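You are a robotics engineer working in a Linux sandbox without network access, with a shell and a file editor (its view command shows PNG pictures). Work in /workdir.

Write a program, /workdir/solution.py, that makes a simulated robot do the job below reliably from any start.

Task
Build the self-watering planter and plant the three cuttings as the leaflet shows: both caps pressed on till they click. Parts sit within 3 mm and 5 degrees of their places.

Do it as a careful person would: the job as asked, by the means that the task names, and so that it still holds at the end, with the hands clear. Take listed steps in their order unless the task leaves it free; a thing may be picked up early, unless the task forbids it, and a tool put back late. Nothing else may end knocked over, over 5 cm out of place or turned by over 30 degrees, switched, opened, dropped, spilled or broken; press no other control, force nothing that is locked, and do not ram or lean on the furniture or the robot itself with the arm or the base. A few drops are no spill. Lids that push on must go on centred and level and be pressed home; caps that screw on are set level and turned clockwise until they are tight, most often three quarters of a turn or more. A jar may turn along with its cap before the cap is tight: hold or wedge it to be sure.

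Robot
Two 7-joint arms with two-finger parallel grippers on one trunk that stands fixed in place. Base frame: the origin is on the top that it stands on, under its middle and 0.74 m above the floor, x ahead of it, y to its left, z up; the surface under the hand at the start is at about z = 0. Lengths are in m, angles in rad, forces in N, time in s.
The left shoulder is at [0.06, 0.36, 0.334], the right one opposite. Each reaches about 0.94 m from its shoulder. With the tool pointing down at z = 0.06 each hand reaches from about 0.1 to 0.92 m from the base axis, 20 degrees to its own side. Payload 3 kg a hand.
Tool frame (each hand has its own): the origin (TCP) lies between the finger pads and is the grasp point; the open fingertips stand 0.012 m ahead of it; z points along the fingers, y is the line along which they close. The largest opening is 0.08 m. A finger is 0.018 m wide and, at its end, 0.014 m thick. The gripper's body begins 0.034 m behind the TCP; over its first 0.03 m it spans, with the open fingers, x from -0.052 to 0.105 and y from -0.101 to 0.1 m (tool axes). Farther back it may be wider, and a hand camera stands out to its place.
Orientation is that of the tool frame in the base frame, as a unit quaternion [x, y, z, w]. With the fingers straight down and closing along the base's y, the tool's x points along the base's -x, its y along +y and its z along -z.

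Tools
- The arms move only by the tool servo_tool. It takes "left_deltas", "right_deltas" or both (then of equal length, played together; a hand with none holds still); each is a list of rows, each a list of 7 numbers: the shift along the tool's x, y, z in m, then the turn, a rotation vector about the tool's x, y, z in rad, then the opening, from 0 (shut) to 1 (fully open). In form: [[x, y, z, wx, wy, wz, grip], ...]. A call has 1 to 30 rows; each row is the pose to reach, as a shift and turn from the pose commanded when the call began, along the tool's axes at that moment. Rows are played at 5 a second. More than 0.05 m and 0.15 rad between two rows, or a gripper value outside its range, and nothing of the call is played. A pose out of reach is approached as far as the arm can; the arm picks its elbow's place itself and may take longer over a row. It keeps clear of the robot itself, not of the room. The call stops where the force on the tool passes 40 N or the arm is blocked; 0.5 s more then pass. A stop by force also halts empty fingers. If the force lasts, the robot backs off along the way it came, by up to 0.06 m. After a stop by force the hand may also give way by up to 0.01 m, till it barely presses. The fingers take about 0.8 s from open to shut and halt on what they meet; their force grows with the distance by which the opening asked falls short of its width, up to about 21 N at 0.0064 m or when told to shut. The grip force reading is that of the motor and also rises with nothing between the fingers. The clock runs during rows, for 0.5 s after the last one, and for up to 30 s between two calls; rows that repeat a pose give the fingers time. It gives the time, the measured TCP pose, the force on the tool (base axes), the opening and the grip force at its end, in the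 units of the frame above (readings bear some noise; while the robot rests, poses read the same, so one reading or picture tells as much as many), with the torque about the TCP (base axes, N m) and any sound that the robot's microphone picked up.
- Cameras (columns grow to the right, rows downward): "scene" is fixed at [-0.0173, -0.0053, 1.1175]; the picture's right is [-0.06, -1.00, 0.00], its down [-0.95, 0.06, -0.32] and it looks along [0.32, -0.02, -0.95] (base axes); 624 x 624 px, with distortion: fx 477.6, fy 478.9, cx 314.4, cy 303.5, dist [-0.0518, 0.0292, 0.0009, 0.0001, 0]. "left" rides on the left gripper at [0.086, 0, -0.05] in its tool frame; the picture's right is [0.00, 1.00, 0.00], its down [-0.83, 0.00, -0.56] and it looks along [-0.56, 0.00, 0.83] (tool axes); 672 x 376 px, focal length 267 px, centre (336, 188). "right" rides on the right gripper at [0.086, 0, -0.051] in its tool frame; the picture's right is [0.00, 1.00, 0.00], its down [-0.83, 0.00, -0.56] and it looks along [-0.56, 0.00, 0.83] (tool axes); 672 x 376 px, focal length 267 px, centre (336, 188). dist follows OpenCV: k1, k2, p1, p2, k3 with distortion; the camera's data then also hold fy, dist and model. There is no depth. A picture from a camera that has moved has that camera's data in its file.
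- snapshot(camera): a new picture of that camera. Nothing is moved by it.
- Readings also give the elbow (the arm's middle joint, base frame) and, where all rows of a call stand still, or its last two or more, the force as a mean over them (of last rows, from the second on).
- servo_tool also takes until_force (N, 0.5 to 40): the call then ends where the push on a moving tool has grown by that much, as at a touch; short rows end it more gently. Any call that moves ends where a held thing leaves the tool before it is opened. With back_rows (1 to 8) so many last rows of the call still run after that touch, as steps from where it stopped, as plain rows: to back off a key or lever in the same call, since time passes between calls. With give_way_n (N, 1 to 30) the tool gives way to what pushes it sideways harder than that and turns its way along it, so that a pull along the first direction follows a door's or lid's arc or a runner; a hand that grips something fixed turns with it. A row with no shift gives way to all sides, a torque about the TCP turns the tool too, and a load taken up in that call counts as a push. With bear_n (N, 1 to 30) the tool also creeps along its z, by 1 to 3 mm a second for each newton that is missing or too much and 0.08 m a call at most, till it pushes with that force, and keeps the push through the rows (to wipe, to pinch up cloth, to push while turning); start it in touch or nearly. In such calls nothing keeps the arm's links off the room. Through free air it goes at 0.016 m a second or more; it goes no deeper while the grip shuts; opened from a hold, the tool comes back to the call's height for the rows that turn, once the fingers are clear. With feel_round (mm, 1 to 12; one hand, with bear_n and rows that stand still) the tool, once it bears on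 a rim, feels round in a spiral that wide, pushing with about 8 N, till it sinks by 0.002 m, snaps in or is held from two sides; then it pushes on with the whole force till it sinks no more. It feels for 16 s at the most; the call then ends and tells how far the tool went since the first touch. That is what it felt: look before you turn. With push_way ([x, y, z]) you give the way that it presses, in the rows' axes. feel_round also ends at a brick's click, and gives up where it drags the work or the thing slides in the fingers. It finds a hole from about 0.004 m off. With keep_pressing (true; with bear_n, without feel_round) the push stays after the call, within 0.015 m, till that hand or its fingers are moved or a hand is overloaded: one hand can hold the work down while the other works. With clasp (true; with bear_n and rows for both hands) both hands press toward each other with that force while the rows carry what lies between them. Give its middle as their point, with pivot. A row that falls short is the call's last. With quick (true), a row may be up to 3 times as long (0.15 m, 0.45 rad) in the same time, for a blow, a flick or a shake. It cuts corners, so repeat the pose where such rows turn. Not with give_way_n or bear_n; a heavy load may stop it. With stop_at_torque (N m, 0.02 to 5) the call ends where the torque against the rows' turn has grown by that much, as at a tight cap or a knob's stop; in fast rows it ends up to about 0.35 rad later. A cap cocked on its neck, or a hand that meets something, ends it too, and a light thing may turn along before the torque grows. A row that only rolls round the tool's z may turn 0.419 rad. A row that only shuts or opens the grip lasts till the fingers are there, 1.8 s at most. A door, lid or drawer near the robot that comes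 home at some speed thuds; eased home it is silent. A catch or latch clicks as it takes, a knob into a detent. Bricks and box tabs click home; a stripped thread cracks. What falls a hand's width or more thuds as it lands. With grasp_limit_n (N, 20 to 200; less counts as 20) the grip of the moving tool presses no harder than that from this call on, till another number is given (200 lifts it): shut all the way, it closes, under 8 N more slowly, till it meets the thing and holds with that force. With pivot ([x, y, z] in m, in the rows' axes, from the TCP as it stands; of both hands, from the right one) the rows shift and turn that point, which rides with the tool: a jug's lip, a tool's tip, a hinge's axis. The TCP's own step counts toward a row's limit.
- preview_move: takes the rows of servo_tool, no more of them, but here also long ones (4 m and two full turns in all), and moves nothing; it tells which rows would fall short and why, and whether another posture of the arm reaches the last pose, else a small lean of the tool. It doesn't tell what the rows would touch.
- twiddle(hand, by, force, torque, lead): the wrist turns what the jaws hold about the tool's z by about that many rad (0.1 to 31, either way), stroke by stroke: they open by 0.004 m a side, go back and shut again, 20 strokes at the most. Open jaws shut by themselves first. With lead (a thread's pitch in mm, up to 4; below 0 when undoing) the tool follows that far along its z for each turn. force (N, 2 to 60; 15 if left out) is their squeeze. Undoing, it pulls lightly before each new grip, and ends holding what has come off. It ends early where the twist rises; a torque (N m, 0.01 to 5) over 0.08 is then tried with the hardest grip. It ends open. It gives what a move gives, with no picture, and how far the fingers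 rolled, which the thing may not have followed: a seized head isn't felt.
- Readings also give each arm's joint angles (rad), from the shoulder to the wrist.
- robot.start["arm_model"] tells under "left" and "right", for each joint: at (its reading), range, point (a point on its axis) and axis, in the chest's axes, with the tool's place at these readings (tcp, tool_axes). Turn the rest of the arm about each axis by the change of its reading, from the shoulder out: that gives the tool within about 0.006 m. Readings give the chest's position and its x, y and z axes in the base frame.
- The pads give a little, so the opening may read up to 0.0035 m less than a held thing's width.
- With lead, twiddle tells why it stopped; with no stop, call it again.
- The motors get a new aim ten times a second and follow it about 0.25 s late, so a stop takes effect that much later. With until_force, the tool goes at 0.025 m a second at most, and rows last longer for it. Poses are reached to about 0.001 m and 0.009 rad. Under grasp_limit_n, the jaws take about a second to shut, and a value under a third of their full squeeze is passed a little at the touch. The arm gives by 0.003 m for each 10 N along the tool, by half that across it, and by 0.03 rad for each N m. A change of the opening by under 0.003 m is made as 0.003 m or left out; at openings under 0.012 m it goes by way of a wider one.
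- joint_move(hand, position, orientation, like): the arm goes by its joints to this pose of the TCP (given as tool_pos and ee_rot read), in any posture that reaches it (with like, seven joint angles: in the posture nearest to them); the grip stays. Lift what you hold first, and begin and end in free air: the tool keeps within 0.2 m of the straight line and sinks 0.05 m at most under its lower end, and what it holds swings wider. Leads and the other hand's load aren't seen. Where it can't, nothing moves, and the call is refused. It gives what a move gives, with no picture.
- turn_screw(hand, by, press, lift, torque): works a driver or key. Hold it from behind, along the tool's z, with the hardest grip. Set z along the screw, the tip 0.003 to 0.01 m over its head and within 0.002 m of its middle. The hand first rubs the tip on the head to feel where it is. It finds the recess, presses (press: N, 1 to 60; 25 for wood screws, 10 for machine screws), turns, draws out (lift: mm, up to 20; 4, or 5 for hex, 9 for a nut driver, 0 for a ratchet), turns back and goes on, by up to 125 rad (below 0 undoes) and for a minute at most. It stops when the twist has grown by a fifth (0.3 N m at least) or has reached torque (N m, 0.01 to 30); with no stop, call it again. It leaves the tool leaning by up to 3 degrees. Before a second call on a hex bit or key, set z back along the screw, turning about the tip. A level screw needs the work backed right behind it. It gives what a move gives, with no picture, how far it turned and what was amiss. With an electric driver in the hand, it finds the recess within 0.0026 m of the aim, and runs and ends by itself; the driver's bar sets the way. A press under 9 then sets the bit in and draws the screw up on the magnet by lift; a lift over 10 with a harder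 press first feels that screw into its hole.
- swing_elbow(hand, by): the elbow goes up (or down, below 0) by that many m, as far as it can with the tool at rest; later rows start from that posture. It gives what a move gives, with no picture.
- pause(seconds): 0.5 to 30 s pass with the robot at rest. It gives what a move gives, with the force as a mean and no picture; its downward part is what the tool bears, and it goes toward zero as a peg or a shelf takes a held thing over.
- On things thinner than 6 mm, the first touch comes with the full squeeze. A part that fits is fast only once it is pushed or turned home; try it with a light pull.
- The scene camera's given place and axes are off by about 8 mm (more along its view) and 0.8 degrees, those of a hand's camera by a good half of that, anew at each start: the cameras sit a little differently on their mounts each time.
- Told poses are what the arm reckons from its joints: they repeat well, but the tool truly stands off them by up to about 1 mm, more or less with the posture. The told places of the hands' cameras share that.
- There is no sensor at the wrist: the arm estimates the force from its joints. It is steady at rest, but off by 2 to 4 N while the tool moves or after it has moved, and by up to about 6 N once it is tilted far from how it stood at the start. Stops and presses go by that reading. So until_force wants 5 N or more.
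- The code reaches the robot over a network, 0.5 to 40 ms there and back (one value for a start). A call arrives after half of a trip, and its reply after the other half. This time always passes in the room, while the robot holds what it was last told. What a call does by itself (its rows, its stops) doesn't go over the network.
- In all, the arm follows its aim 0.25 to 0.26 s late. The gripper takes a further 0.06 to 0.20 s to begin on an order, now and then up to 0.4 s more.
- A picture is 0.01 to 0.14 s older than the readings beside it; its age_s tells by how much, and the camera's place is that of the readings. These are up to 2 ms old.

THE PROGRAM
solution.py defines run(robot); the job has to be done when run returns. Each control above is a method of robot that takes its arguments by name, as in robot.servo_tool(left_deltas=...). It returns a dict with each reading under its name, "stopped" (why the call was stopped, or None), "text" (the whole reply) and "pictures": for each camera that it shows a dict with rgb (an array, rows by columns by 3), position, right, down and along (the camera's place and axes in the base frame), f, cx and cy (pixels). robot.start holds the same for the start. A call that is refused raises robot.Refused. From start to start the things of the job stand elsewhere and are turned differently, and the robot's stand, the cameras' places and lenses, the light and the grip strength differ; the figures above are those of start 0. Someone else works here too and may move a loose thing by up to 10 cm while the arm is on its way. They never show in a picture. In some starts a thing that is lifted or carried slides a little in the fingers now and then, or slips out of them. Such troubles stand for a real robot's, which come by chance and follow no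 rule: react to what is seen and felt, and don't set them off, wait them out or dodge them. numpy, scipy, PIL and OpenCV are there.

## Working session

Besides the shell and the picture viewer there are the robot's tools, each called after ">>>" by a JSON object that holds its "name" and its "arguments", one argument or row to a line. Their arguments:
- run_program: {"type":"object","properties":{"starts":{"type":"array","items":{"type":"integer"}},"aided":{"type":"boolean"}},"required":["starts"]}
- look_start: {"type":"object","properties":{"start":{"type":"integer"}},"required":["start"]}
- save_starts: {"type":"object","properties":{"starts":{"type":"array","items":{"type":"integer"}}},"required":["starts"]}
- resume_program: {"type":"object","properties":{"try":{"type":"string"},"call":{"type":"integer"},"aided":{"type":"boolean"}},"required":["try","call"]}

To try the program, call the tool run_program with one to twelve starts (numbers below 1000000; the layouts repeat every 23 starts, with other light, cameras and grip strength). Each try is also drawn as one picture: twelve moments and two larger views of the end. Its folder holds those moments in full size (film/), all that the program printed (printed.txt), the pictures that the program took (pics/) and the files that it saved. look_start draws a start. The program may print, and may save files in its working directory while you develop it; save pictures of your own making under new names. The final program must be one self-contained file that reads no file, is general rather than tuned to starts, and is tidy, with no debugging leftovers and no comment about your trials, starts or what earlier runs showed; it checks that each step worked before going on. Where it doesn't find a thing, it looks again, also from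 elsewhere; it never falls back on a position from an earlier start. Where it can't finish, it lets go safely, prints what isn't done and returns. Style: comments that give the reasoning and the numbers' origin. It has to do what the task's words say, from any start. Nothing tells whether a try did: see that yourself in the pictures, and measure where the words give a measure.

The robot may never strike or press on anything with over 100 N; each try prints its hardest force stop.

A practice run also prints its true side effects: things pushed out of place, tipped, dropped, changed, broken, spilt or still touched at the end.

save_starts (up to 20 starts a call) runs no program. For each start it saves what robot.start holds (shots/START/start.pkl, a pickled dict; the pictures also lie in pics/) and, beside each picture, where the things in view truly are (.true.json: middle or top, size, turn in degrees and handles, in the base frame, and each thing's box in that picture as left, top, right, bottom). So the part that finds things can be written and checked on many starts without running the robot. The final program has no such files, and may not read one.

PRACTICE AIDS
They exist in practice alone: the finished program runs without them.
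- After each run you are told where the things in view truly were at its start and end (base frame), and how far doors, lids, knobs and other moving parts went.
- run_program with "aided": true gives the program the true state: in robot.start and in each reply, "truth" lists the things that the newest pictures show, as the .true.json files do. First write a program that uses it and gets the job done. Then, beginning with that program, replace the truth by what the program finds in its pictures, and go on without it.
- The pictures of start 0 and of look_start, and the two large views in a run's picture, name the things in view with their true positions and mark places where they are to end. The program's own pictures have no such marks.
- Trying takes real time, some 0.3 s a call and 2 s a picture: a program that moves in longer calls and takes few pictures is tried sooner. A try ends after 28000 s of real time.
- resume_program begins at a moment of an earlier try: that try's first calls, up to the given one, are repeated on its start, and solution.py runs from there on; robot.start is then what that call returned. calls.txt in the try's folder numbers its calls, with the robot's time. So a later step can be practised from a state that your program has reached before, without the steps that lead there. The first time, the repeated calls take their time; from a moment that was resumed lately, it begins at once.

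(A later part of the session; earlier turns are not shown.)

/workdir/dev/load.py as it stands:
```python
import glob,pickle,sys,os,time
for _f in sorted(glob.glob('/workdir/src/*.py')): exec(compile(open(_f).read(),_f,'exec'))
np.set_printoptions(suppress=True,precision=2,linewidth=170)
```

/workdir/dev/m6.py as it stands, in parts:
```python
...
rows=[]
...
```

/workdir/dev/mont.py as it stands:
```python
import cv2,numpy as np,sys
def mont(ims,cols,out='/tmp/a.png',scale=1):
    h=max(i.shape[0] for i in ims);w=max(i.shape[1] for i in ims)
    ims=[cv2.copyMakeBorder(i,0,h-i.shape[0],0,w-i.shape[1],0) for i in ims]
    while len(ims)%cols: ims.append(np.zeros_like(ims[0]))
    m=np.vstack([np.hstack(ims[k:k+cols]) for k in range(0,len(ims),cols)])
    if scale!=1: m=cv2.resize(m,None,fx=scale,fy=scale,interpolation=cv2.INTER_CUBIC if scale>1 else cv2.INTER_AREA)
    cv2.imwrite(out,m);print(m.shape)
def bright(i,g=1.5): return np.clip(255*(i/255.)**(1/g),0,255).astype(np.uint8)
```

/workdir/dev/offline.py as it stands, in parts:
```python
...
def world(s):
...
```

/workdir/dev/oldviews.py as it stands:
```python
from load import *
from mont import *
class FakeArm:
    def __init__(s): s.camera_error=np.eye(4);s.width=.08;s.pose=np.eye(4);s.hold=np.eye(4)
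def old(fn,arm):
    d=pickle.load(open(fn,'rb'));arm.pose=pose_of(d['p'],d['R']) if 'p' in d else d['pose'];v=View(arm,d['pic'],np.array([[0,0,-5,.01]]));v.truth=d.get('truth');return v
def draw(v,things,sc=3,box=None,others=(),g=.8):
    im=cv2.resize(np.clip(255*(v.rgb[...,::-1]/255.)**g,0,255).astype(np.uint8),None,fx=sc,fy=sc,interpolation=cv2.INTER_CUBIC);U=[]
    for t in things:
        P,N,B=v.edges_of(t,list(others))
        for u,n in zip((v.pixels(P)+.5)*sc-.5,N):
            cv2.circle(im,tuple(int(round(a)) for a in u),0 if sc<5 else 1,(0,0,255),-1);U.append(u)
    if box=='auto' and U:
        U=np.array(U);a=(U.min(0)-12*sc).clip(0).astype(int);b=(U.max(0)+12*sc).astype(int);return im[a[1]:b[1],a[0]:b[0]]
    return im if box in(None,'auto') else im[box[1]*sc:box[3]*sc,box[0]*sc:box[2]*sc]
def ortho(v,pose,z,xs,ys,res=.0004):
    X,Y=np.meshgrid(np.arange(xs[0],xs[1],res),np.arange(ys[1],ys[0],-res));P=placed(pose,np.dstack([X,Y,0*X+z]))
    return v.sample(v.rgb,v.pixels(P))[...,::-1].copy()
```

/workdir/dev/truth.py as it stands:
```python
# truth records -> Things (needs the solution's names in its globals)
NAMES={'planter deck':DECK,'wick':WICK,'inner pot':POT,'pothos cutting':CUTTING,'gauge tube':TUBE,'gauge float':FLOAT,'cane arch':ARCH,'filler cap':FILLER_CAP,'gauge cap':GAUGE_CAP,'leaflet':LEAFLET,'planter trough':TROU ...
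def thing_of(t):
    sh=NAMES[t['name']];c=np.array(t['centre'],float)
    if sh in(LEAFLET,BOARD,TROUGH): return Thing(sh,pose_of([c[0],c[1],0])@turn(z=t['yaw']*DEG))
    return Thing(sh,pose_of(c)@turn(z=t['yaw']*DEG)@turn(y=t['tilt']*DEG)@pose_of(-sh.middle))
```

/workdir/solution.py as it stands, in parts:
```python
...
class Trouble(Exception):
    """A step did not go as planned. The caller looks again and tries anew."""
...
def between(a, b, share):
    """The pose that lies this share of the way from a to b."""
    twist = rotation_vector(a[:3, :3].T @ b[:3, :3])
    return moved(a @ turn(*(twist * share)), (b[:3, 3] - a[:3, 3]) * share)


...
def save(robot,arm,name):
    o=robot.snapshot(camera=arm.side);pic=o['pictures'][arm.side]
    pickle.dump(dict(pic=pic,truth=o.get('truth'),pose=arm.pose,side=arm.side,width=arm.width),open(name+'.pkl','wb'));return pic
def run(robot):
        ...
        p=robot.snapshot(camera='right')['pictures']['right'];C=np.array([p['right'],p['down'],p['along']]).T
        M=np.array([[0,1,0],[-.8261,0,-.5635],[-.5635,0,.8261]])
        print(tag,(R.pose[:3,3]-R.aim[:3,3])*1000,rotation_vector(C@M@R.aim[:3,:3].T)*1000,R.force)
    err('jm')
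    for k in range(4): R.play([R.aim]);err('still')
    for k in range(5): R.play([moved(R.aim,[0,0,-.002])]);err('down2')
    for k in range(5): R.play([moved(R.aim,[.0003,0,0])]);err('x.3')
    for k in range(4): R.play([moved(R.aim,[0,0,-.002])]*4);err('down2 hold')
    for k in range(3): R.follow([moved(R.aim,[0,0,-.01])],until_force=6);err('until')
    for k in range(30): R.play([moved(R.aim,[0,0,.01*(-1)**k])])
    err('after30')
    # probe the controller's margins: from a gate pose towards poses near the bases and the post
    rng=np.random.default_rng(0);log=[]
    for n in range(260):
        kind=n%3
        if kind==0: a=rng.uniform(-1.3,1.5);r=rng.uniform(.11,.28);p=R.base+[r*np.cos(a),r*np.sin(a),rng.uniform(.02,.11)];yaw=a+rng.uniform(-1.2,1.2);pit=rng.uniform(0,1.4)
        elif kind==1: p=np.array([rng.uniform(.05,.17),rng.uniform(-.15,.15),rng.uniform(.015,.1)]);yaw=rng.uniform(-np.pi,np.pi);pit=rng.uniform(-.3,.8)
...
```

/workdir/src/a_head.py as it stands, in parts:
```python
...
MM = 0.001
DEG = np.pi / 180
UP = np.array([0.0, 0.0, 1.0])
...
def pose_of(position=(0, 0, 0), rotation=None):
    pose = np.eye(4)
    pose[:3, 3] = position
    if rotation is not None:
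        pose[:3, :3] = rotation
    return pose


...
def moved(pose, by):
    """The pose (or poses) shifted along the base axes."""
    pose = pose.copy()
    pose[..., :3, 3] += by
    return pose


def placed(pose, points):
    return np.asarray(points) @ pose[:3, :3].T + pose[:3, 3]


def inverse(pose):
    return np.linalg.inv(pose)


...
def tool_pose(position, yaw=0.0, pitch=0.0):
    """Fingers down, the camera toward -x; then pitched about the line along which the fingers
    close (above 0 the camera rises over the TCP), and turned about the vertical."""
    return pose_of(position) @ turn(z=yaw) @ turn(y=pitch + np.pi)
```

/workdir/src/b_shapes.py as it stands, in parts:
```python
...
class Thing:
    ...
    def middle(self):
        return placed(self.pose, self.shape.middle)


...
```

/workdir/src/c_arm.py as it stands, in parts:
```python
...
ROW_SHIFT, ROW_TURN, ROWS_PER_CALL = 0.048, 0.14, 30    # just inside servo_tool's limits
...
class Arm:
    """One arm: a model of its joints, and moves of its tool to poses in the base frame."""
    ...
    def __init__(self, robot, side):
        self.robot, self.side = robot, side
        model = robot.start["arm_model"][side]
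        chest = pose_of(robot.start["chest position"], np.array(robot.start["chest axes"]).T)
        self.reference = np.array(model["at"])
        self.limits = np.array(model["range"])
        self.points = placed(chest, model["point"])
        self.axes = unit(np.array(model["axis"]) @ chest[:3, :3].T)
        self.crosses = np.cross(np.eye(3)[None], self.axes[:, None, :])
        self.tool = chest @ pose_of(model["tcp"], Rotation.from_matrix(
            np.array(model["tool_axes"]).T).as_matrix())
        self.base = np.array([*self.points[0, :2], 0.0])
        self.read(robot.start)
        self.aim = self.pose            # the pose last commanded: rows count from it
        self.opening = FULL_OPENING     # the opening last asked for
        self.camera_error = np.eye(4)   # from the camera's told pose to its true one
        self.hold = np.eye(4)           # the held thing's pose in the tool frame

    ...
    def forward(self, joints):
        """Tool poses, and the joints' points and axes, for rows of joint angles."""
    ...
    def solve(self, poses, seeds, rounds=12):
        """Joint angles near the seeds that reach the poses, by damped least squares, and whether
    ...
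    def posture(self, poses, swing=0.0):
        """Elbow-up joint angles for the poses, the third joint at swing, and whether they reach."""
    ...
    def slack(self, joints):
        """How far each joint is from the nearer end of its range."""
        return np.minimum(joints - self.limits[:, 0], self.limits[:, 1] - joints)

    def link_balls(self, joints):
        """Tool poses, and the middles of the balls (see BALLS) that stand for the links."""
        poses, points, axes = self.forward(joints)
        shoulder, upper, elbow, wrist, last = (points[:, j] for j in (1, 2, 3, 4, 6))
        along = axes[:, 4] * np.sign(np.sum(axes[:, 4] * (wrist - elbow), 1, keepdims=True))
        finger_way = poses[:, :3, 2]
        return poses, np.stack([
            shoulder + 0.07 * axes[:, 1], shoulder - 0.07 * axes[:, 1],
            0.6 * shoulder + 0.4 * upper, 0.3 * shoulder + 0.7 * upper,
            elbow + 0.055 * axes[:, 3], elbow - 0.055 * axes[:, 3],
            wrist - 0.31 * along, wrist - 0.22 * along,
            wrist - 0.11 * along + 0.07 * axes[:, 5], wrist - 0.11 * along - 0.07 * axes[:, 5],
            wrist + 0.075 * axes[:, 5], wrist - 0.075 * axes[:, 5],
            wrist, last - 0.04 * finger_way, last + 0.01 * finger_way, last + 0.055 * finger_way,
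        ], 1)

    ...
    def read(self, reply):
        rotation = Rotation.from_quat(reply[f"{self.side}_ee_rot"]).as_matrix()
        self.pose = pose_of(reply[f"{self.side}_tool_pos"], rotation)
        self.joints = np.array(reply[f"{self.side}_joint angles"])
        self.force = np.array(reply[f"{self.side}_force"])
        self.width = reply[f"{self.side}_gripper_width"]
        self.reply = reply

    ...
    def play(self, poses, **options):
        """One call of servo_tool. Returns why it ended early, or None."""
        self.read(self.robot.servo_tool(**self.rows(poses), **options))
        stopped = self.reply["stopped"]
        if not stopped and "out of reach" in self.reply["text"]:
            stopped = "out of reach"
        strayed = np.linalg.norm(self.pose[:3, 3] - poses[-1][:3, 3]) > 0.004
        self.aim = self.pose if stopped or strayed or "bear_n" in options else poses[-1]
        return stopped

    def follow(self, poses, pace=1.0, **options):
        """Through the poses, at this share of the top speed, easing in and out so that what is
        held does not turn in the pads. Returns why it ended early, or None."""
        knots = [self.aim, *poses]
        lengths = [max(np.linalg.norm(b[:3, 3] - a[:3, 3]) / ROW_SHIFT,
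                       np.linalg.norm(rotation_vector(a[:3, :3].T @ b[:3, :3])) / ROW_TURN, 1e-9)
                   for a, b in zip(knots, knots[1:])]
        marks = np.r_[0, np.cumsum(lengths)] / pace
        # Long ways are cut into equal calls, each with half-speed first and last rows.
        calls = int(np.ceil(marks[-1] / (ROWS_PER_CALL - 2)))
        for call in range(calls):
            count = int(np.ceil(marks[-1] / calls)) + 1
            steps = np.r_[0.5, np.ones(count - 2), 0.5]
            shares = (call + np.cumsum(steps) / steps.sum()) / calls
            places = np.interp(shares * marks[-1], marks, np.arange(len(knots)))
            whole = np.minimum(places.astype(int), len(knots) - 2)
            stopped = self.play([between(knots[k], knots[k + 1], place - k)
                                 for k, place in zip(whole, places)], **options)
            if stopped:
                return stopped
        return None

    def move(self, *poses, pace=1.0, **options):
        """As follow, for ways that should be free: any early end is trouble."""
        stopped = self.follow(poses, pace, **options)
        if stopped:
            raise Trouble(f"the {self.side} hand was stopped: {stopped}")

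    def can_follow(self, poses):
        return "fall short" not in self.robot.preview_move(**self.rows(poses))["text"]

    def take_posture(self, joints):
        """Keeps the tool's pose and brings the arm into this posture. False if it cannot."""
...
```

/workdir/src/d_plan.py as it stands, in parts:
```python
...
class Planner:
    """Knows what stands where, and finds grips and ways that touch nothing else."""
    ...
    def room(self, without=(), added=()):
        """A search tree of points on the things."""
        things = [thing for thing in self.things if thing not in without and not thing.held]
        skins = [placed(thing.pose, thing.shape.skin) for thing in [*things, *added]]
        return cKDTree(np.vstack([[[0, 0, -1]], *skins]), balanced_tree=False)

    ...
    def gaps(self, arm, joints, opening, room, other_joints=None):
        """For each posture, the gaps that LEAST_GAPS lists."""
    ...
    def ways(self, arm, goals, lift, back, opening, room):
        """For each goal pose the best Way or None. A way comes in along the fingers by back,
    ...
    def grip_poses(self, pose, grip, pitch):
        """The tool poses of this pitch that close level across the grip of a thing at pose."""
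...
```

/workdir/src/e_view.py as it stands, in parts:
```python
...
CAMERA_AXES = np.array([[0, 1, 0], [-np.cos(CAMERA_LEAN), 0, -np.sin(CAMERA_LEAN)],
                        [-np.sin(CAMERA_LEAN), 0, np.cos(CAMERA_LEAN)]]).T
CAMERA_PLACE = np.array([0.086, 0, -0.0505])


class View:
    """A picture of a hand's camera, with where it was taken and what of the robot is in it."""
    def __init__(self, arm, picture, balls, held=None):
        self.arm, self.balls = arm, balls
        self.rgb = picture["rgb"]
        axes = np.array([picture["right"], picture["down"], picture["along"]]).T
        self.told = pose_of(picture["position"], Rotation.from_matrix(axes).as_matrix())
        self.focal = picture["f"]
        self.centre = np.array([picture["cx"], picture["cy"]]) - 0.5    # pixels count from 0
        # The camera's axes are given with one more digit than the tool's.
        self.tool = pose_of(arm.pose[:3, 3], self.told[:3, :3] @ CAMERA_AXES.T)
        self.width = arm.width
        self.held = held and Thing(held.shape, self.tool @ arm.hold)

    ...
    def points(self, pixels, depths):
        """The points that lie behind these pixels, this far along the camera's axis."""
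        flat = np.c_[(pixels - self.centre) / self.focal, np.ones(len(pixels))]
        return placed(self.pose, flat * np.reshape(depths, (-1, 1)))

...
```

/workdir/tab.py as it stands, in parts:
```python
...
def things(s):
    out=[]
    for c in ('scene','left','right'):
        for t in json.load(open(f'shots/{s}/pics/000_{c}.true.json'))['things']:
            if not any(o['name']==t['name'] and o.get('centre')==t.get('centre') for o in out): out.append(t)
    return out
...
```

```bash
cd /workdir && cat > /tmp/q.py <<'EOF'
from offline import *
P=world(0);R=P.room();a=P.arms[0]
G=np.array([tool_pose([.3,.12,.1],y) for y in YAWS[:24:4]]);q,ok=a.posture(G);print(q,ok,a.limits.T);print(a.slack(q));print(P.gaps(a,q,.03,R)*1e3);print(P.rest[P.arms[1]],P.fence)
EOF
./py /tmp/q.py
```

```text
[[ 0.79 -0.05  0.    2.91  0.    0.28  0.79]
 [ 0.79 -0.05  0.    2.91  0.    0.28  1.83]
 [ 0.79 -0.05  0.    2.91  0.    0.28 -3.4 ]
 [ 0.79 -0.05  0.    2.91  0.    0.28 -2.36]
 [ 0.79 -0.05  0.    2.91  0.    0.28 -1.31]
 [ 0.79 -0.05  0.    2.91  0.    0.28 -0.26]] [ True  True  True  True  True  True] [[-2.86 -1.73 -2.86  0.1  -2.86 -0.58 -3.65]
 [ 2.86  1.73  2.86  3.04  2.86  3.12  2.08]]
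[[2.08 1.68 2.86 0.12 2.86 0.85 1.29]
 [2.08 1.68 2.86 0.12 2.86 0.85 0.24]
 [2.08 1.68 2.86 0.12 2.86 0.85 0.24]
 [2.08 1.68 2.86 0.12 2.86 0.85 1.29]
 [2.08 1.68 2.86 0.12 2.86 0.85 2.34]
 [2.08 1.68 2.86 0.12 2.86 0.85 2.34]]
[[ 88.    88.   107.   107.   134.   144.   147.   168.   210.    55.81 120.51]
 [ 88.    88.   107.   107.   134.   144.   147.   168.   210.    55.79 120.56]
 [ 88.    88.   107.   107.   134.   144.   147.   168.   210.    55.77 120.59]
 [ 88.    88.   107.   107.   134.   144.   147.   168.   210.    55.75 120.58]
 [ 88.    88.   107.   107.   134.   144.   147.   168.   210.    55.77 120.53]
 [ 88.    88.   107.   107.   134.   144.   147.   168.   210.    55.79 120.5 ]]
[ 0.   -0.47  0.    1.48  0.    2.13  0.  ] [[-0.45 -0.7 ]
 [ 0.93  0.92]]
```

```bash
cd /workdir && cat > /tmp/q.py <<'EOF'
from offline import *
P=world(0);R=P.room();a=P.arms[0]
G=np.array([tool_pose([.295,.115,.037],y) for y in YAWS[:24:4]]);q,ok=a.posture(G);print(q[:2],ok);print(P.gaps(a,q,.021,R)*1e3)
print(a.solve(moved(G,.03*UP),q,6)[1]);print(P.ways(a,G,.07,.04,.021,R))
p,b=a.link_balls(q[:1]);print(b[0]*1e3)
EOF
./py /tmp/q.py
```

```text
[[0.81 0.22 0.   2.87 0.   0.05 0.81]
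 [0.81 0.22 0.   2.87 0.   0.05 1.85]] [ True  True  True  True  True  True]
[[  5.    10.74  24.    29.7   38.6   23.99  28.47  45.    87.    15.09 116.73]
 [  5.    12.69  20.18  19.92  11.    28.94  24.    51.25  87.    15.12 116.77]
 [  5.     5.45  19.92  19.95  11.17  26.98  24.94  47.87  87.    15.17 116.81]
 [ 10.74   5.    29.7   24.    38.6   21.59  26.97  47.47  87.    15.19 116.79]
 [ 12.69   5.    19.92  20.18  11.    32.02  24.15  47.09  87.    15.16 116.75]
 [  5.45   5.    19.95  19.92  11.17  28.57  26.47  51.26  88.3   15.12 116.71]]
[ True  True  True  True  True  True]
[<load.Way object at 0x7f08f6f6af90>, <load.Way object at 0x7f08f6fab610>, <load.Way object at 0x7f08f6818550>, <load.Way object at 0x7f08f6acd810>, <load.Way object at 0x7f08f6ace3f0>, <load.Way object at 0x7f0910f74290>]
[[110.71 408.32 333.9 ]
 [  9.63 311.45 333.9 ]
 [ 79.64 339.6  457.17]
 [ 94.23 324.39 549.62]
 [204.2  289.17 623.67]
 [124.78 213.06 623.67]
 [223.93 189.07 553.7 ]
 [226.86 186.02 463.8 ]
 [280.94 230.77 353.92]
 [179.96 133.8  353.92]
 [288.13 230.5  244.04]
 [179.94 126.6  244.04]
 [234.03 178.55 244.04]
 [294.95 115.   177.  ]
 [294.95 115.   127.  ]
 [294.95 115.    82.  ]]
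```

```bash
cd /workdir && cat > /tmp/q.py <<'EOF'
from offline import *
for s in (0,8,13):
  P=world(s)
  for a in P.arms:
    p,pts,ax=a.forward([0,0,0,2.,0,1,0]);print(s,a.side,(pts[0]-a.base).round(3)[:,[0,2]].ravel()*1e3,placed(inverse(p[0]),pts[0,6])*1e3)
EOF
./py /tmp/q.py; grep -n "last\|ball" dev/m[456].py dev/kin.py | head -20
```

```text
0 left [  0. 334.   0. 334.  -0. 650.  82. 650. 466. 565. 466. 565. 568. 472.] [   0.05    0.   -100.  ]
0 right [  0. 334.   0. 334.   0. 650.  83. 650. 466. 565. 466. 565. 568. 472.] [  -0.02   -0.05 -100.  ]
8 left [  0. 334.   0. 334.   0. 650.  83. 650. 466. 565. 466. 565. 568. 472.] [  -0.08   -0.01 -100.  ]
8 right [  0. 334.   0. 334.  -0. 650.  82. 650. 466. 565. 466. 565. 568. 472.] [   0.01   -0.01 -100.  ]
13 left [  0. 334.   0. 334.   0. 650.  82. 650. 466. 565. 466. 565. 568. 472.] [   0.03    0.01 -100.  ]
13 right [  0. 334.   0. 334.  -0. 650.  83. 650. 466. 565. 466. 565. 568. 472.] [  -0.04    0.07 -100.  ]
dev/m6.py:13:    T,B=R.link_balls(q);T=T[0];B=B[0]
dev/m6.py:16:    LB=np.c_[L.link_balls(ql)[1][0],Arm.BALLS]
```

```bash
cd /workdir && ./py - <<'EOF'
p='/workdir/src/c_arm.py';s=open(p).read()
s=s.replace("shoulder, upper, elbow, wrist, last = (points[:, j] for j in (1, 2, 3, 4, 6))","shoulder, upper, elbow, wrist = (points[:, j] for j in (1, 2, 3, 4))")
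s=s.replace("        finger_way = poses[:, :3, 2]\n","")
s=s.replace("""            wrist, last - 0.04 * finger_way, last + 0.01 * finger_way, last + 0.055 * finger_way,
""","""            wrist, *[poses[:, :3, 3] - back * poses[:, :3, 2] for back in (0.247, 0.197, 0.152)],
""")
open(p,'w').write(s)
EOF
cat dev/m6.py; ./py dev/m6.py | tail -50 | cut -c1-170
```

```text
import pickle,re
exec(open('src/a_head.py').read()+open('src/c_arm.py').read())
np.set_printoptions(suppress=True,precision=2,linewidth=160)
class Rb: start=pickle.load(open('shots/8/start.pkl','rb'))
L,R=Arm(Rb,'left'),Arm(Rb,'right')
log,ql=pickle.load(open('runs/008_start8/probe.pkl','rb'))
def body(a):
    b=[[*(a.base+[0,0,z]),r] for z,r in ((.02,.078),(.06,.072),(.1,.066),(.14,.062),(.18,.06),(.22,.06),(.26,.06))]
    b+=[[*(a.base+[x,y,.03]),.06] for x in (-.04,-.1) for y in (-.04,.04)]
    return b
post=[[0,0,.01,.05],[0,0,.06,.04]]+[[x,0,.11,.03] for x in (-.08,-.04,0,.02,.045)]+[[-.02-.3*(z-.11),0,z,.025] for z in np.arange(.15,.9,.04)]
def clear(q):
    T,B=R.link_balls(q);T=T[0];B=B[0]
    out={}
    lo,hi=hand_boxes(.08)
    LB=np.c_[L.link_balls(ql)[1][0],Arm.BALLS]
    for n,S in (('own',np.vstack([body(R),np.c_[B,Arm.BALLS][:4]])),('post',np.array(post)),('oth',np.vstack([body(L),LB]))):
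        P=placed(inverse(T),S[:,:3]);d=np.linalg.norm(np.maximum(np.maximum(lo[:,None]-P,P-hi[:,None]),0),axis=2)-S[:,3]
        k=8 if n=='own' else 2
        SS=S[:-2] if n=='own' else S
        d2=np.linalg.norm(B[k:,None]-SS[:,:3],axis=2)-SS[:,3]-Arm.BALLS[k:,None]
        out[n+'H']=(d.min(),np.unravel_index(d.argmin(),d.shape));i,j=np.unravel_index(d2.argmin(),d2.shape);out[n+'A']=(d2.min(),(i+k,j))
    return out
rows=[]
for e in log:
    if e['txt']=='refused': q=e['q'];st='REF'
    else: q=e['qg'];st='ok' if 'every' in e['txt'] else 'short'
    m=re.findall(r'row (\d): ([^;]*); short by ([\d.]+)',e['txt'])
    c=clear(q)
    if st!='REF':
        for T in (moved(e['G']@pose_of([0,0,-.08]),[0,0,.03]),moved(e['G'],[0,0,.03]),e['gate']):
            c2=clear(R.solve(T,q,20)[0][0]);c={k:min(c[k],c2[k],key=lambda x:x[0]) for k in c}
    k=min(c,key=lambda k:c[k][0])
    rows.append((c[k][0],st,k,tuple(map(int,c[k][1])),R.slack(q)[3],(m[0][0],m[0][1][-12:],m[0][2]) if m else ''))
for r in sorted(rows,key=lambda r:r[0]):
    if -.012<r[0]<.04 or (r[0]>0)!=(r[1]=='ok'): print(f'{r[0]*1000:.0f} {r[1]} {r[2]} {r[3]} s4={r[4]:.2f}',*r[5],end=' | ')
-30 ok postH (4, 6) s4=0.32 | -30 ok postH (4, 6) s4=0.39 | -27 ok postH (2, 6) s4=0.31 | -26 ok postH (0, 6) s4=0.23 | -26 ok postH (8, 6) s4=0.69 | -25 ok postH (4, 6) 
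```

```bash
cd /workdir && export OMP_NUM_THREADS=1 OPENBLAS_NUM_THREADS=1; (timeout 300 ./py dev/offline.py 0 2 4 > /tmp/o1 2>&1 & timeout 300 ./py dev/offline.py 1 3 5 > /tmp/o2 2>&1; wait); cat /tmp/o1 /tmp/o2
```

```text
0 87s wic:r12/12=0.6 
  !!NO wick [ 535. -271.   18.] 23s
 
  !!NO wick [ 504. -218.   18.] 9s
 dec:l12/12=0.6 cap:r12/12=0.7 pot:r12/12=0.5 pot:l12/12=0.5 pot:l0/0=0.4 tub:r12/12=1.1 flo:l24/24=1.2 cap:l36/-54=1.7 arc:r0/0=0.3 arc:r0/0=0.3 cut:r-24/-24=0.7 cut:r36/36=1.5 cut:r60/60=1.7
2 80s wic:r12/12=0.7 wic:r12/12=0.7 wic:l-36/-36=2.4 !R1 !R2 dec:l-24/-24=0.7 cap:l0/0=0.4 pot:r12/12=0.6 pot:r-12/-12=0.8 pot:l12/12=0.4 tub:r-24/-24=1.2 flo:l12/12=1.0 cap:l36/-54=1.7 arc:r0/0=0.3 arc:r0/0=0.4 cut:r-24/-24=1.1 !R2 cut:r0/0=0.5 cut:r-24/-24=0.5
4 98s wic:r0/0=0.4 wic:r12/12=0.5 wic:l-24/-24=1.8 dec:l24/24=1.2 
  !!NO filler cap [ 96. 238.  10.] 23s
 pot:r12/12=0.5 pot:l12/12=0.5 pot:l0/0=0.5 tub:l24/24=1.2 flo:l24/24=1.2 cap:l36/-54=1.7 arc:r0/0=0.3 arc:r0/0=0.3 cut:r-12/-12=1.1 cut:r0/0=0.5 cut:r-12/-12=1.3 !R2
1 103s wic:r12/12=0.6 wic:l-24/-24=1.4 wick? dec:l-24/-24=0.8 
  !!NO filler cap [179. 372.  10.] 23s
 pot:r12/12=0.6 pot:r-12/-12=0.8 pot:l12/12=0.4 tub:r0/0=1.0 flo:l12/12=1.0 cap:l36/-54=1.7 arc:r0/0=0.3 arc:r0/0=0.4 cut:r-24/-24=2.0 !R2 cut:r0/0=1.6 cut:r60/60=2.4 !R1 !R2
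3 67s wic:r0/0=0.3 wic:r12/12=0.5 
  !!NO wick [ 157. -269.   18.] 23s
 dec:l-12/-12=0.7 cap:r24/24=0.8 pot:l12/12=0.4 pot:l12/12=0.6 pot:l12/12=0.7 tub:l12/12=1.0 loat? cap:l48/-42=1.9 arc:r0/0=0.3 arc:r0/0=0.3 cut:r-12/-12=0.7 cut:r0/0=0.5 ting?
5 70s wic:r0/0=0.4 wic:r0/0=0.4 wic:l-24/-24=1.4 dec:l-12/-12=0.6  cap? pot:r12/12=0.5 pot:r24/24=1.2 pot? tub:l24/24=1.3 flo:l24/24=1.2 
  !!NO gauge cap [435. 175.  15.] 14s
 arc:r0/0=0.3 arc:r0/0=0.3 cut:r-24/-24=0.6 cut:r-12/-12=0.5 cut:l-12/-12=0.8
```

```bash
cd /workdir && ./py dev/m6.py | tr '|' '\n' | grep -v post | tr '\n' '|' | cut -c1-2500; cat > dev/why.py <<'EOF'
from offline import *
COL='tipA tipB rootA rootB body back cam stalk handle links self'.split()
def why(P,t,n=4):
    R=P.room();rows=[]
    for a in P.arms:
      for p in PITCHES:
        G=P.grip_poses(t.pose,t.shape.grips[0],p)
        for sw in (0,.5,-.5,1,-1):
          q,ok=a.posture(G,sw);g=P.gaps(a,q,t.shape.grips[0].width+.012,R)-LEAST_GAPS;sl=a.slack(q)-LEAST_SLACK
          q2,ok2=a.solve(moved(G,PICK_LIFT*UP)@pose_of([0,0,-.06]),q,15);g2=P.gaps(a,q2,t.shape.grips[0].width+.012,R)-LEAST_GAPS;sl2=a.slack(q2)-LEAST_SLACK
          for k in np.flatnonzero(ok):
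            m=np.r_[g[k],sl[k]*.2,g2[k],sl2[k]*.2 if ok2[k] else np.full(7,-.05)];j=m.argmin();names=COL+[f'j{i+1}' for i in range(7)];names=names+['gate_'+x for x in names]
            rows.append((m[j],a.side,round(p/DEG),round(np.degrees(np.arctan2(-G[k,0,1],G[k,1,1]))),sw,names[j],[(names[i],round(m[i]*1e3)) for i in np.argsort(m)[1:3]]))
    rows.sort(key=lambda r:-r[0]);seen=set()
    for r in rows:
        if r[1:4] not in seen and len(seen)<n: seen.add(r[1:4]);print('  ',round(r[0]*1e3,1),*r[1:])
if __name__=='__main__':
  for a in sys.argv[1:]:
    s,x,y=map(int,a.split(','));P=world(s);t=min(P.things,key=lambda t:np.linalg.norm(t.middle[:2]-np.array([x,y])*MM));print(a,t.shape.name,[(o.shape.name,*(o.middle[:2]*1e3).round().astype(int).tolist()) for o in P.things if o is not t and np.linalg.norm(o.middle-t.middle)<.13+o.shape.radius*.7]);why(P,t)
EOF
echo; ./py dev/why.py 3,157,-269 4,96,238 1,179,372 0,535,-271 0,504,-218 5,435,175
```

```text
 -12 REF othH (3, 12) s4=0.71 | -10 REF othH (4, 12) s4=1.02 | -10 short othA (10, 12) s4=1.01 1 he other arm 0.127 | -10 ok othA (10, 12) s4=1.24 | -8 REF othH (8, 11) s4=1.21 | -7 short othA (10, 12) s4=1.19 2 robot's body 0.057 | -7 short othA (10, 12) s4=1.20 1 he other arm 0.149 | -6 REF othH (4, 12) s4=0.69 | -3 REF othH (4, 12) s4=1.00 | -3 short othA (10, 12) s4=0.88 1 he other arm 0.117 | -1 REF othH (6, 12) s4=1.11 | 2 REF othH (0, 12) s4=1.19 | 2 short othA (10, 12) s4=1.42 2 he other arm 0.019 | 8 REF othH (4, 12) s4=0.81 | 10 short othH (4, 6) s4=1.16 1 he other arm 0.113 | 11 REF othH (1, 12) s4=0.56 | 12 REF othH (5, 12) s4=0.72 | 13 short othH (4, 12) s4=0.60 1 he other arm 0.141 | 15 REF othH (0, 12) s4=1.39 | 16 REF othH (4, 12) s4=0.87 | 22 ok othH (6, 5) s4=1.27 | 23 short ownA (11, 6) s4=0.01 1 he shoulder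) 0.065 | 24 ok othA (10, 12) s4=1.19 | 27 short ownH (1, 1) s4=0.22 2 robot's body 0.014 | 29 ok ownH (0, 1) s4=0.10 | 29 ok othH (4, 12) s4=0.66 | 30 ok ownH (4, 2) s4=0.02 | 31 short ownA (11, 6) s4=0.01 2 he shoulder) 0.079 | 32 ok othH (4, 12) s4=0.86 | 35 ok ownH (1, 1) s4=0.02 | 37 ok othA (10, 12) s4=0.84 | 40 ok othH (4, 12) s4=0.63 | 153 REF ownH (1, 12) s4=0.67 | 195 REF ownH (1, 6) s4=0.74 | 217 REF ownH (0, 6) s4=0.78 | 255 REF ownH (0, 6) s4=1.02 | |

3,157,-269 wick [('pot', 113, -129), ('parts board', 330, -445), ('trough', 295, -100)]
   -3.8 left -36 -164 0 cam [('stalk', -1), ('body', 4)]
   -4.0 left -24 -179 0.5 cam [('self', -1), ('gate_self', 1)]
   -4.0 left -24 -164 0.5 cam [('tipB', 5), ('tipA', 5)]
   -4.0 left -24 -149 0.5 cam [('tipB', 5), ('tipA', 5)]
4,96,238 filler cap [('trough', 295, 100)]
   -3.9 right -24 120 0.5 gate_self [('self', 1), ('links', 4)]
   -4.0 left 48 -60 0 handle [('links', 0), ('self', 2)]
   -4.0 left 48 -45 0 handle [('self', -2), ('body', 0)]
   -4.0 right 48 -60 0 handle [('links', 0), ('self', 2)]
1,179,372 filler cap [('trough', 295, 200)]
   -4.0 left 48 11 0 self [('back', -4), ('handle', -4)]
   -4.3 right -24 -169 1 self [('cam', -4), ('body', -4)]
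   -5.2 left 48 -4 -0.5 self [('back', -4), ('body', -4)]
   -5.2 right 48 -4 0.5 self [('back', -4), ('body', -4)]
0,535,-271 wick [('wick', 504, -218), ('cutting', 581, -320), ('gauge tube', 500, -167), ('cane arch', 415, -308), ('parts board', 330, -245)]
   -0.2 left 0 108 0.5 body [('cam', 5), ('tipB', 5)]
   -0.2 right 0 108 0.5 body [('cam', 5), ('tipB', 5)]
   -1.7 right 0 168 1 body [('links', 1), ('tipA', 5)]
   -1.7 left 0 168 -1 body [('links', 5), ('tipA', 5)]
0,504,-218 wick [('wick', 535, -271), ('cutting', 581, -320), ('gauge tube', 500, -167), ('cane arch', 415, -183), ('cane arch', 415, -308), ('leaflet', 650, -8), ('parts board', 330, -245)]
   -0.2 right -24 163 1 body [('rootB', 4), ('tipA', 5)]
   -3.9 right 12 -32 0 body [('tipA', 5), ('tipB', 5)]
   -3.9 left -12 148 -1 body [('cam', 2), ('tipB', 5)]
   -3.9 left 12 -32 1 body [('tipA', 5), ('tipB', 5)]
5,435,175 gauge cap [('deck', 395, 382), ('leaflet', 663, 49), ('trough', 295, 100)]
   2.0 left 0 -147 -0.5 tipB [('tipA', 2), ('body', 2)]
   2.0 left -24 -147 -1 tipB [('tipA', 2), ('body', 9)]
   2.0 right 24 33 0.5 tipB [('tipA', 2), ('body', 9)]
   2.0 right 12 33 0 tipB [('tipA', 2), ('body', 9)]
```

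```bash
cd /workdir && cat > src/g_crew.py <<'EOF'


# ----------------------------------------------------------------------------- moving and looking

class Crew:
    """The two arms at work: they travel, look, and keep the planner's map up to date."""

    def __init__(self, robot):
        self.robot = robot
        self.arms = [Arm(robot, "left"), Arm(robot, "right")]
        self.planner = Planner(self.arms)
        self.load = {arm: None for arm in self.arms}    # the thing that each hand holds

    def look(self, arm):
        reply = self.robot.snapshot(camera=arm.side)
        for each in self.arms:
            each.read(reply)
        other = self.planner.other(arm)
        balls = np.vstack([self.planner.fixed - [0, 0, 0, SELF_MARGIN / 2],
                           np.c_[arm.link_balls(arm.joints)[1][0], Arm.BALLS][:8],
                           np.c_[other.link_balls(other.joints)[1][0], Arm.BALLS]])
        return View(arm, reply["pictures"][arm.side], balls, self.load[arm])

    def travel(self, arm, joints, pose=None):
        """Through free air to this posture, in which the tool has this pose."""
        thing = self.load[arm]
        load = thing and placed(arm.hold, thing.shape.skin[::len(thing.shape.skin) // 250 + 1])
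        route = self.planner.route(arm, joints, load)
        if route is None:
            raise Trouble(f"the {arm.side} arm finds no free way")
        poses = list(arm.forward(route)[0])
        poses[-1] = poses[-1] if pose is None else pose
        arm.move(*poses, pace=0.7 if thing else 1.0)
        # The controller picks the elbow's place itself. The plan holds only for the planned one.
        if np.abs(arm.joints - joints).max() > 0.15:
            arm.take_posture(joints)
            arm.move(poses[-1])

    def rest(self, arm):
        if np.abs(arm.joints - self.planner.rest[arm]).max() > 0.2:
            self.travel(arm, self.planner.rest[arm])

    def look_from(self, arm, camera, yaw=0.0, pitch=CAMERA_LEAN):
        """A picture from this camera position; None if the hand cannot get there."""
        pose = tool_pose(camera, yaw, pitch) @ pose_of(-CAMERA_PLACE)
        joints, reached = arm.posture(pose)
        if not reached[0] or (arm.slack(joints) < LEAST_SLACK).any():
            return None
        if self.planner.gaps(arm, joints, arm.opening, self.planner.room()).min() < 0.02:
            return None
        self.rest(self.planner.other(arm))
        self.travel(arm, joints[0], pose)
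        return self.look(arm)
EOF
./py - <<'EOF'
p='/workdir/src/c_arm.py';s=open(p).read()
old=s[s.index('        # Long ways are cut into equal calls'):s.index('    def move(self')]
new='''        # Long ways are cut into equal calls, each with half-speed first and last rows, and one
        # more in which the arm comes to rest.
        calls = int(np.ceil(marks[-1] / (ROWS_PER_CALL - 2)))
        for call in range(calls):
            steps = np.r_[0.5, np.ones(int(np.ceil(marks[-1] / calls)) - 1), 0.5, 0]
            shares = (call + np.cumsum(steps) / steps.sum()) / calls
            places = np.interp(shares * marks[-1], marks, np.arange(len(knots)))
            whole = np.minimum(places.astype(int), len(knots) - 2)
            stopped = self.play([between(knots[k], knots[k + 1], place - k)
                                 for k, place in zip(whole, places)], **options)
            if stopped:
                return stopped
        return None

'''
s=s.replace(old,new);open(p,'w').write(s)
EOF
cat > dev/hooks.py <<'EOF'


# ---- dev hooks
import pickle, time, traceback
np.set_printoptions(suppress=True, precision=1, linewidth=170)
class Dev:
    truth = []; views = []; lines = []; robot = None; tag = ''; last = None; t = 0
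def note(*a):
    Dev.lines.append(f'[{Dev.t:.0f}s #{Dev.robot.n}] ' + ' '.join(f'{x:.2f}' if isinstance(x, float) else str(x) for x in a))
def absorb(reply):
    for t in reply.get('truth') or []:
        if t['name'] in NAMES:
            n = thing_of(t); n.rec = t
            Dev.truth = [o for o in Dev.truth if not (o.shape is n.shape and np.linalg.norm(o.middle - n.middle) < .012)] + [n]
class Spy:
    def __init__(s, r): s.r = r; s.start = r.start; s.Refused = r.Refused; s.n = 0; Dev.robot = s; absorb(r.start)
    def __getattr__(s, name):
        def call(**k):
            s.n += 1
            try: o = getattr(s.r, name)(**k)
            except s.r.Refused as e:
                note('REFUSED', name, str(e)[:160]); raise
            Dev.t = o.get('time_s', Dev.t)
            if name == 'snapshot': Dev.last = o; absorb(o)
            if o.get('stopped') and 'until_force' not in k: note('STOP', name, o['stopped'][:140])
            if name != 'preview_move' and 'out of reach' in o['text']: note('SHORT', o['text'][o['text'].index('out of reach') - 60:][:200].replace('\n', ' '))
            if o.get('sound'): note('SOUND', o['sound'])
            return o
        return call
_view_init = View.__init__
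def _spy_view(self, arm, picture, balls, held=None):
    _view_init(self, arm, picture, balls, held)
    self.n = Dev.robot.n; self.truth = Dev.last.get('truth')
    Dev.views.append(dict(n=self.n, side=arm.side, pic={k: v for k, v in picture.items() if k != 'rgb'}, pose=arm.pose.copy(), width=arm.width, balls=balls.astype(np.float32), truth=self.truth, tag=Dev.tag,
                          held=held and held.shape.name, hold=arm.hold.copy(), err=arm.camera_error.copy(), things=[(t.shape.name, t.pose.copy(), t.fitted, t.held) for t in getattr(Dev, 'things', lambda: [])()]))
View.__init__ = _spy_view
def dump():
    pickle.dump(dict(views=Dev.views, truth=[t.rec for t in Dev.truth]), open('dev.pkl', 'wb'))
    open('log.txt', 'w').write('\n'.join(Dev.lines) + '\n')
EOF
cat > dev/r_survey.py <<'EOF'
def run(robot):
    c = Crew(Spy(robot)); P = c.planner
    try:
        for a in c.arms: a.move(moved(a.aim, [0, 0, max(0.01, .4 - a.aim[2, 3])]))
        for a in c.arms:
            sg = np.sign(a.base[1]); Dev.tag = 'survey'
            for x, y in [(.55, .38), (.55, .12), (.33, .12), (.33, .38)]: c.look_from(a, [x, sg * y, .45]) or note('no view', x, y)
            T = [t for t in Dev.truth if t.shape is TROUGH]
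            if not T: note('no trough in truth'); A = [t for t in Dev.truth if t.shape is ARCH]; yt = round((np.mean([t.middle[1] for t in A]) + .345) / .1) * .1; tc = np.array([.295, yt, 0])
            else: tc = T[0].pose[:3, 3]; yt = tc[1]
            P.table = np.array([[-.1, yt - .645], [.777, yt + .665]]); P.fence = P.table + [[-.35, -.15], [.15, .15]]
            if abs(P.table[int(sg > 0), 1]) > .6:
                for x in (.33, .55): c.look_from(a, [x, sg * min(.64, abs(P.table[int(sg > 0), 1]) - .08), .45]) or note('no outer view', x)
            Dev.tag = 'calib'
            for d, yaw, pitch in [([0, 0, .32], 0, 34), ([-.1, -.05 * sg, .3], 0, 8), ([.02, -.15 * sg, .3], 70 * sg, 5), ([.02, .15 * sg, .3], -70 * sg, 5), ([.09, 0, .33], 0, 50)]:
                c.look_from(a, tc + d, yaw * DEG, pitch * DEG) or note('no calib view', a.side, d)
    except Exception: note(traceback.format_exc())
    dump(); print('\n'.join(Dev.lines)[-600:], len(Dev.views), len(Dev.truth))
EOF
cat > build <<'EOF'
#!/bin/bash
# ./build            final solution.py
# ./build dev/x.py   sources + dev hooks + that runner
cd /workdir
if [ -z "$1" ]; then cat src/*.py | sed '/# DEV$/d' > solution.py; else cat src/*.py dev/truth.py dev/hooks.py "$@" > solution.py; fi
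python3 -c "import ast;ast.parse(open('solution.py').read())" && wc -l solution.py
EOF
chmod +x build; ./build dev/r_survey.py
```

```text
1106 solution.py
```

>>> {"name": "run_program", "arguments": {
  "starts": [1],
  "aided": true
}}

```text
start 1: the program ran to its end; ended at 13 s after 9 calls; force stops 0; side effects: none; picture: runs/009_start1/film.png
truly, at the start (base frame, m): planter deck middle [0.372, 0.606, 0.018], turned 75.0 degrees; inner pot middle [0.412, 0.361, 0.02], turned 152.0 degrees; pothos cutting middle [0.282, -0.336, 0.06], turned 37.0 degrees; wick middle [0.412, -0.324, 0.018], turned 98.0 degrees; inner pot middle [0.451, 0.249, 0.02], turned 153.0 degrees; pothos cutting middle [0.073, 0.104, 0.06], turned 121.0 degrees; wick middle [0.154, -0.206, 0.018], turned -5.0 degrees; inner pot middle [0.402, 0.158, 0.02], turned -93.0 degrees; pothos cutting middle [0.123, -0.037, 0.06], turned -175.0 degrees; gauge tube middle [0.522, -0.038, 0.048], turned -124.0 degrees; gauge float middle [0.235, -0.19, 0.058], turned -90.0 degrees; cane arch middle [0.415, -0.083, 0.092], turned -90.0 degrees; cane arch middle [0.415, -0.208, 0.092], turned -90.0 degrees; gauge cap middle [0.113, 0.641, 0.015], turned 63.0 degrees; leaflet middle [0.66, 0.148, 0.133], turned -90.0 degrees; planter trough middle [0.295, 0.2, 0.03], turned -90.0 degrees
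truly, at the end (base frame, m): planter deck middle [0.372, 0.606, 0.018], turned 75.0 degrees; inner pot middle [0.412, 0.361, 0.02], turned 152.0 degrees; pothos cutting middle [0.282, -0.336, 0.06], turned 37.0 degrees; wick middle [0.412, -0.324, 0.018], turned 98.0 degrees; inner pot middle [0.451, 0.249, 0.02], turned 153.0 degrees; pothos cutting middle [0.073, 0.104, 0.06], turned 121.0 degrees; wick middle [0.154, -0.206, 0.018], turned -5.0 degrees; inner pot middle [0.402, 0.158, 0.02], turned -93.0 degrees; pothos cutting middle [0.123, -0.037, 0.06], turned -175.0 degrees; gauge tube middle [0.522, -0.038, 0.048], turned -124.0 degrees; gauge float middle [0.235, -0.19, 0.058], turned -90.0 degrees; cane arch middle [0.415, -0.083, 0.092], turned -90.0 degrees; cane arch middle [0.415, -0.208, 0.092], turned -90.0 degrees; gauge cap middle [0.113, 0.641, 0.015], turned 63.0 degrees; leaflet middle [0.66, 0.148, 0.133], turned -90.0 degrees
 x, y in [(.55, .38), (.55, .12), (.33, .12), (.33, .38)]: c.look_from(a, [x, sg * y, .45]) or note('no view', x, y)
                                                                  ~~~~~~~~~~~^^^^^^^^^^^^^^^^^^^^^
  File "solution.py", line 1043, in look_from
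    return self.look(arm)
           ~~~~~~~~~^^^^^
  File "solution.py", line 1007, in look
    each.read(reply)
    ~~~~~~~~~^^^^^^^
  File "solution.py", line 386, in read
    rotation = Rotation.from_quat(reply[f"{self.side}_ee_rot"]).as_matrix()
                                  ~~~~~^^^^^^^^^^^^^^^^^^^^^^^
KeyError: 'left_ee_rot'
 0 16
```

```bash
cd /workdir && ./py - <<'EOF'
p='/workdir/src/g_crew.py';s=open(p).read()
s=s.replace('''        for each in self.arms:
            each.read(reply)
''','').replace("pose_of(-CAMERA_PLACE)","pose_of(-arm.camera_place)")
open(p,'w').write(s)
p='/workdir/src/e_view.py';s=open(p).read()
s=s.replace("CAMERA_PLACE = np.array([0.086, 0, -0.0505])\n","")
s=s.replace("self.tool = pose_of(arm.pose[:3, 3], self.told[:3, :3] @ CAMERA_AXES.T)","self.tool = self.told @ inverse(pose_of(arm.camera_place, CAMERA_AXES))")
open(p,'w').write(s)
p='/workdir/src/c_arm.py';s=open(p).read()
s=s.replace('''        self.camera_error = np.eye(4) ''','''        self.camera_place = placed(inverse(self.pose), robot.start["pictures"][side]["position"])
        self.camera_error = np.eye(4) ''')
open(p,'w').write(s)
p='/workdir/dev/oldviews.py';s=open(p).read()
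s=s.replace("s.hold=np.eye(4)","s.hold=np.eye(4);s.camera_place=np.array([.086,0,-.0505])");open(p,'w').write(s)
EOF
./py -c "
from offline import *
for s in (0,1,5): print([a.camera_place*1e3 for a in world(s).arms])"; ./build dev/r_survey.py
```

```text
[array([ 86. ,   0. , -50.4]), array([ 85.7,  -0.4, -51.1])]
[array([ 86.3,   0.4, -50.8]), array([ 86.5,   0.8, -51.3])]
[array([ 86.6 ,   0.37, -50.97]), array([ 87.1 ,   0.35, -50.6 ])]
1104 solution.py
```

>>> {"name": "run_program", "arguments": {
  "starts": [1],
  "aided": true
}}

```text
start 1: the program ran to its end; ended at 87 s after 66 calls; force stops 0; side effects: none; picture: runs/010_start1/film.png
truly, at the start (base frame, m): planter deck middle [0.372, 0.606, 0.018], turned 75.0 degrees; inner pot middle [0.412, 0.361, 0.02], turned 152.0 degrees; pothos cutting middle [0.282, -0.336, 0.06], turned 37.0 degrees; wick middle [0.412, -0.324, 0.018], turned 98.0 degrees; inner pot middle [0.451, 0.249, 0.02], turned 153.0 degrees; pothos cutting middle [0.073, 0.104, 0.06], turned 121.0 degrees; wick middle [0.154, -0.206, 0.018], turned -5.0 degrees; inner pot middle [0.402, 0.158, 0.02], turned -93.0 degrees; pothos cutting middle [0.123, -0.037, 0.06], turned -175.0 degrees; gauge tube middle [0.522, -0.038, 0.048], turned -124.0 degrees; gauge float middle [0.235, -0.19, 0.058], turned -90.0 degrees; cane arch middle [0.415, -0.083, 0.092], turned -90.0 degrees; cane arch middle [0.415, -0.208, 0.092], turned -90.0 degrees; gauge cap middle [0.113, 0.641, 0.015], turned 63.0 degrees; leaflet middle [0.66, 0.148, 0.133], turned -90.0 degrees; planter trough middle [0.295, 0.2, 0.03], turned -90.0 degrees
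truly, at the end (base frame, m): planter deck middle [0.372, 0.606, 0.018], turned 75.0 degrees; wick middle [0.158, 0.268, 0.018], turned -22.0 degrees; inner pot middle [0.412, 0.361, 0.02], turned 152.0 degrees; pothos cutting middle [0.282, -0.336, 0.06], turned 37.0 degrees; inner pot middle [0.451, 0.249, 0.02], turned 153.0 degrees; pothos cutting middle [0.073, 0.104, 0.06], turned 121.0 degrees; wick middle [0.154, -0.206, 0.018], turned -5.0 degrees; inner pot middle [0.402, 0.158, 0.02], turned -93.0 degrees; pothos cutting middle [0.123, -0.037, 0.06], turned -175.0 degrees; gauge tube middle [0.522, -0.038, 0.048], turned -124.0 degrees; gauge float middle [0.235, -0.19, 0.058], turned -90.0 degrees; cane arch middle [0.415, -0.083, 0.092], turned -90.0 degrees; cane arch middle [0.415, -0.208, 0.092], turned -90.0 degrees; filler cap middle [0.179, 0.372, 0.01], turned 86.0 degrees; gauge cap middle [0.113, 0.641, 0.015], turned 63.0 degrees; planter trough middle [0.295, 0.2, 0.03], turned -90.0 degrees
[81s #62] no calib view right [0.02, np.float64(0.15), 0.3] 19 18
```

```bash
cd /workdir && cat > dev/rv.py <<'EOF'
# load the views of a run
from load import *
from mont import *
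from oldviews import draw,ortho
exec(open('/workdir/dev/truth.py').read())
SH={s.name:s for s in NAMES.values()}
class FA:
    def __init__(s,side): s.side=side;s.camera_error=np.eye(4);s.width=.08;s.pose=np.eye(4);s.hold=np.eye(4);s.camera_place=np.array([.086,0,-.0505])
def rundir(r): return glob.glob(f'/workdir/runs/{int(r):03d}_*')[0]
def run_views(r,tags=None,err=False):
    D=rundir(r);d=pickle.load(open(D+'/dev.pkl','rb'));A={s:FA(s) for s in('left','right')};V=[]
    for e in d['views']:
        if tags and not any(t in e['tag'] for t in tags): continue
        a=A[e['side']];a.width=e['width'];a.hold=e['hold']
        if err: a.camera_error=e['err']
        pic=dict(e['pic'],rgb=cv2.imread(f"{D}/pics/{e['n']:03d}_{e['side']}.png")[...,::-1].copy())
        v=View(a,pic,e['balls'],e['held'] and Thing(SH[e['held']],np.eye(4)));v.e=e;v.tag=e['tag'];v.n=e['n'];V.append(v)
        v.things=[]
        for n,p,f,h in e['things']: t=Thing(SH[n],p);t.fitted=f;t.held=h;v.things.append(t)
    return V,A,[thing_of(t) for t in d['truth']]
EOF
./py -c "
from rv import *
V,A,T=run_views(10)
print(np.array([(v.told[:3,3]-v.e['pose'][:3,3])@v.tool[:3,:3]*1e3 for v in V]).T)
print([t.shape.name for t in T])
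mont([v.rgb[...,::-1] for v in V],4,scale=.72)"; ls runs/010_start1/pics | head -9 | tr '\n' ' '
```

```text
000_left.json 000_left.png 000_right.json 000_right.png 000_scene.json 000_scene.png 011_left.json 011_left.png 013_left.json [ WARN:0@0.695] global loadsave.cpp:275 findDecoder imread_('/workdir/runs/010_start1/pics/009_left.png'): can't open/read file: check file path/integrity
Traceback (most recent call last):
  File "<string>", line 3, in <module>
    V,A,T=run_views(10)
          ~~~~~~~~~^^^^
  File "/workdir/dev/rv.py", line 16, in run_views
    pic=dict(e['pic'],rgb=cv2.imread(f"{D}/pics/{e['n']:03d}_{e['side']}.png")[...,::-1].copy())
                          ~~~~~~~~~~~~~~~~~~~~~~~~~~~~~~~~~~~~~~~~~~~~~~~~~~~~^^^^^^^^^^
TypeError: 'NoneType' object is not subscriptable
```

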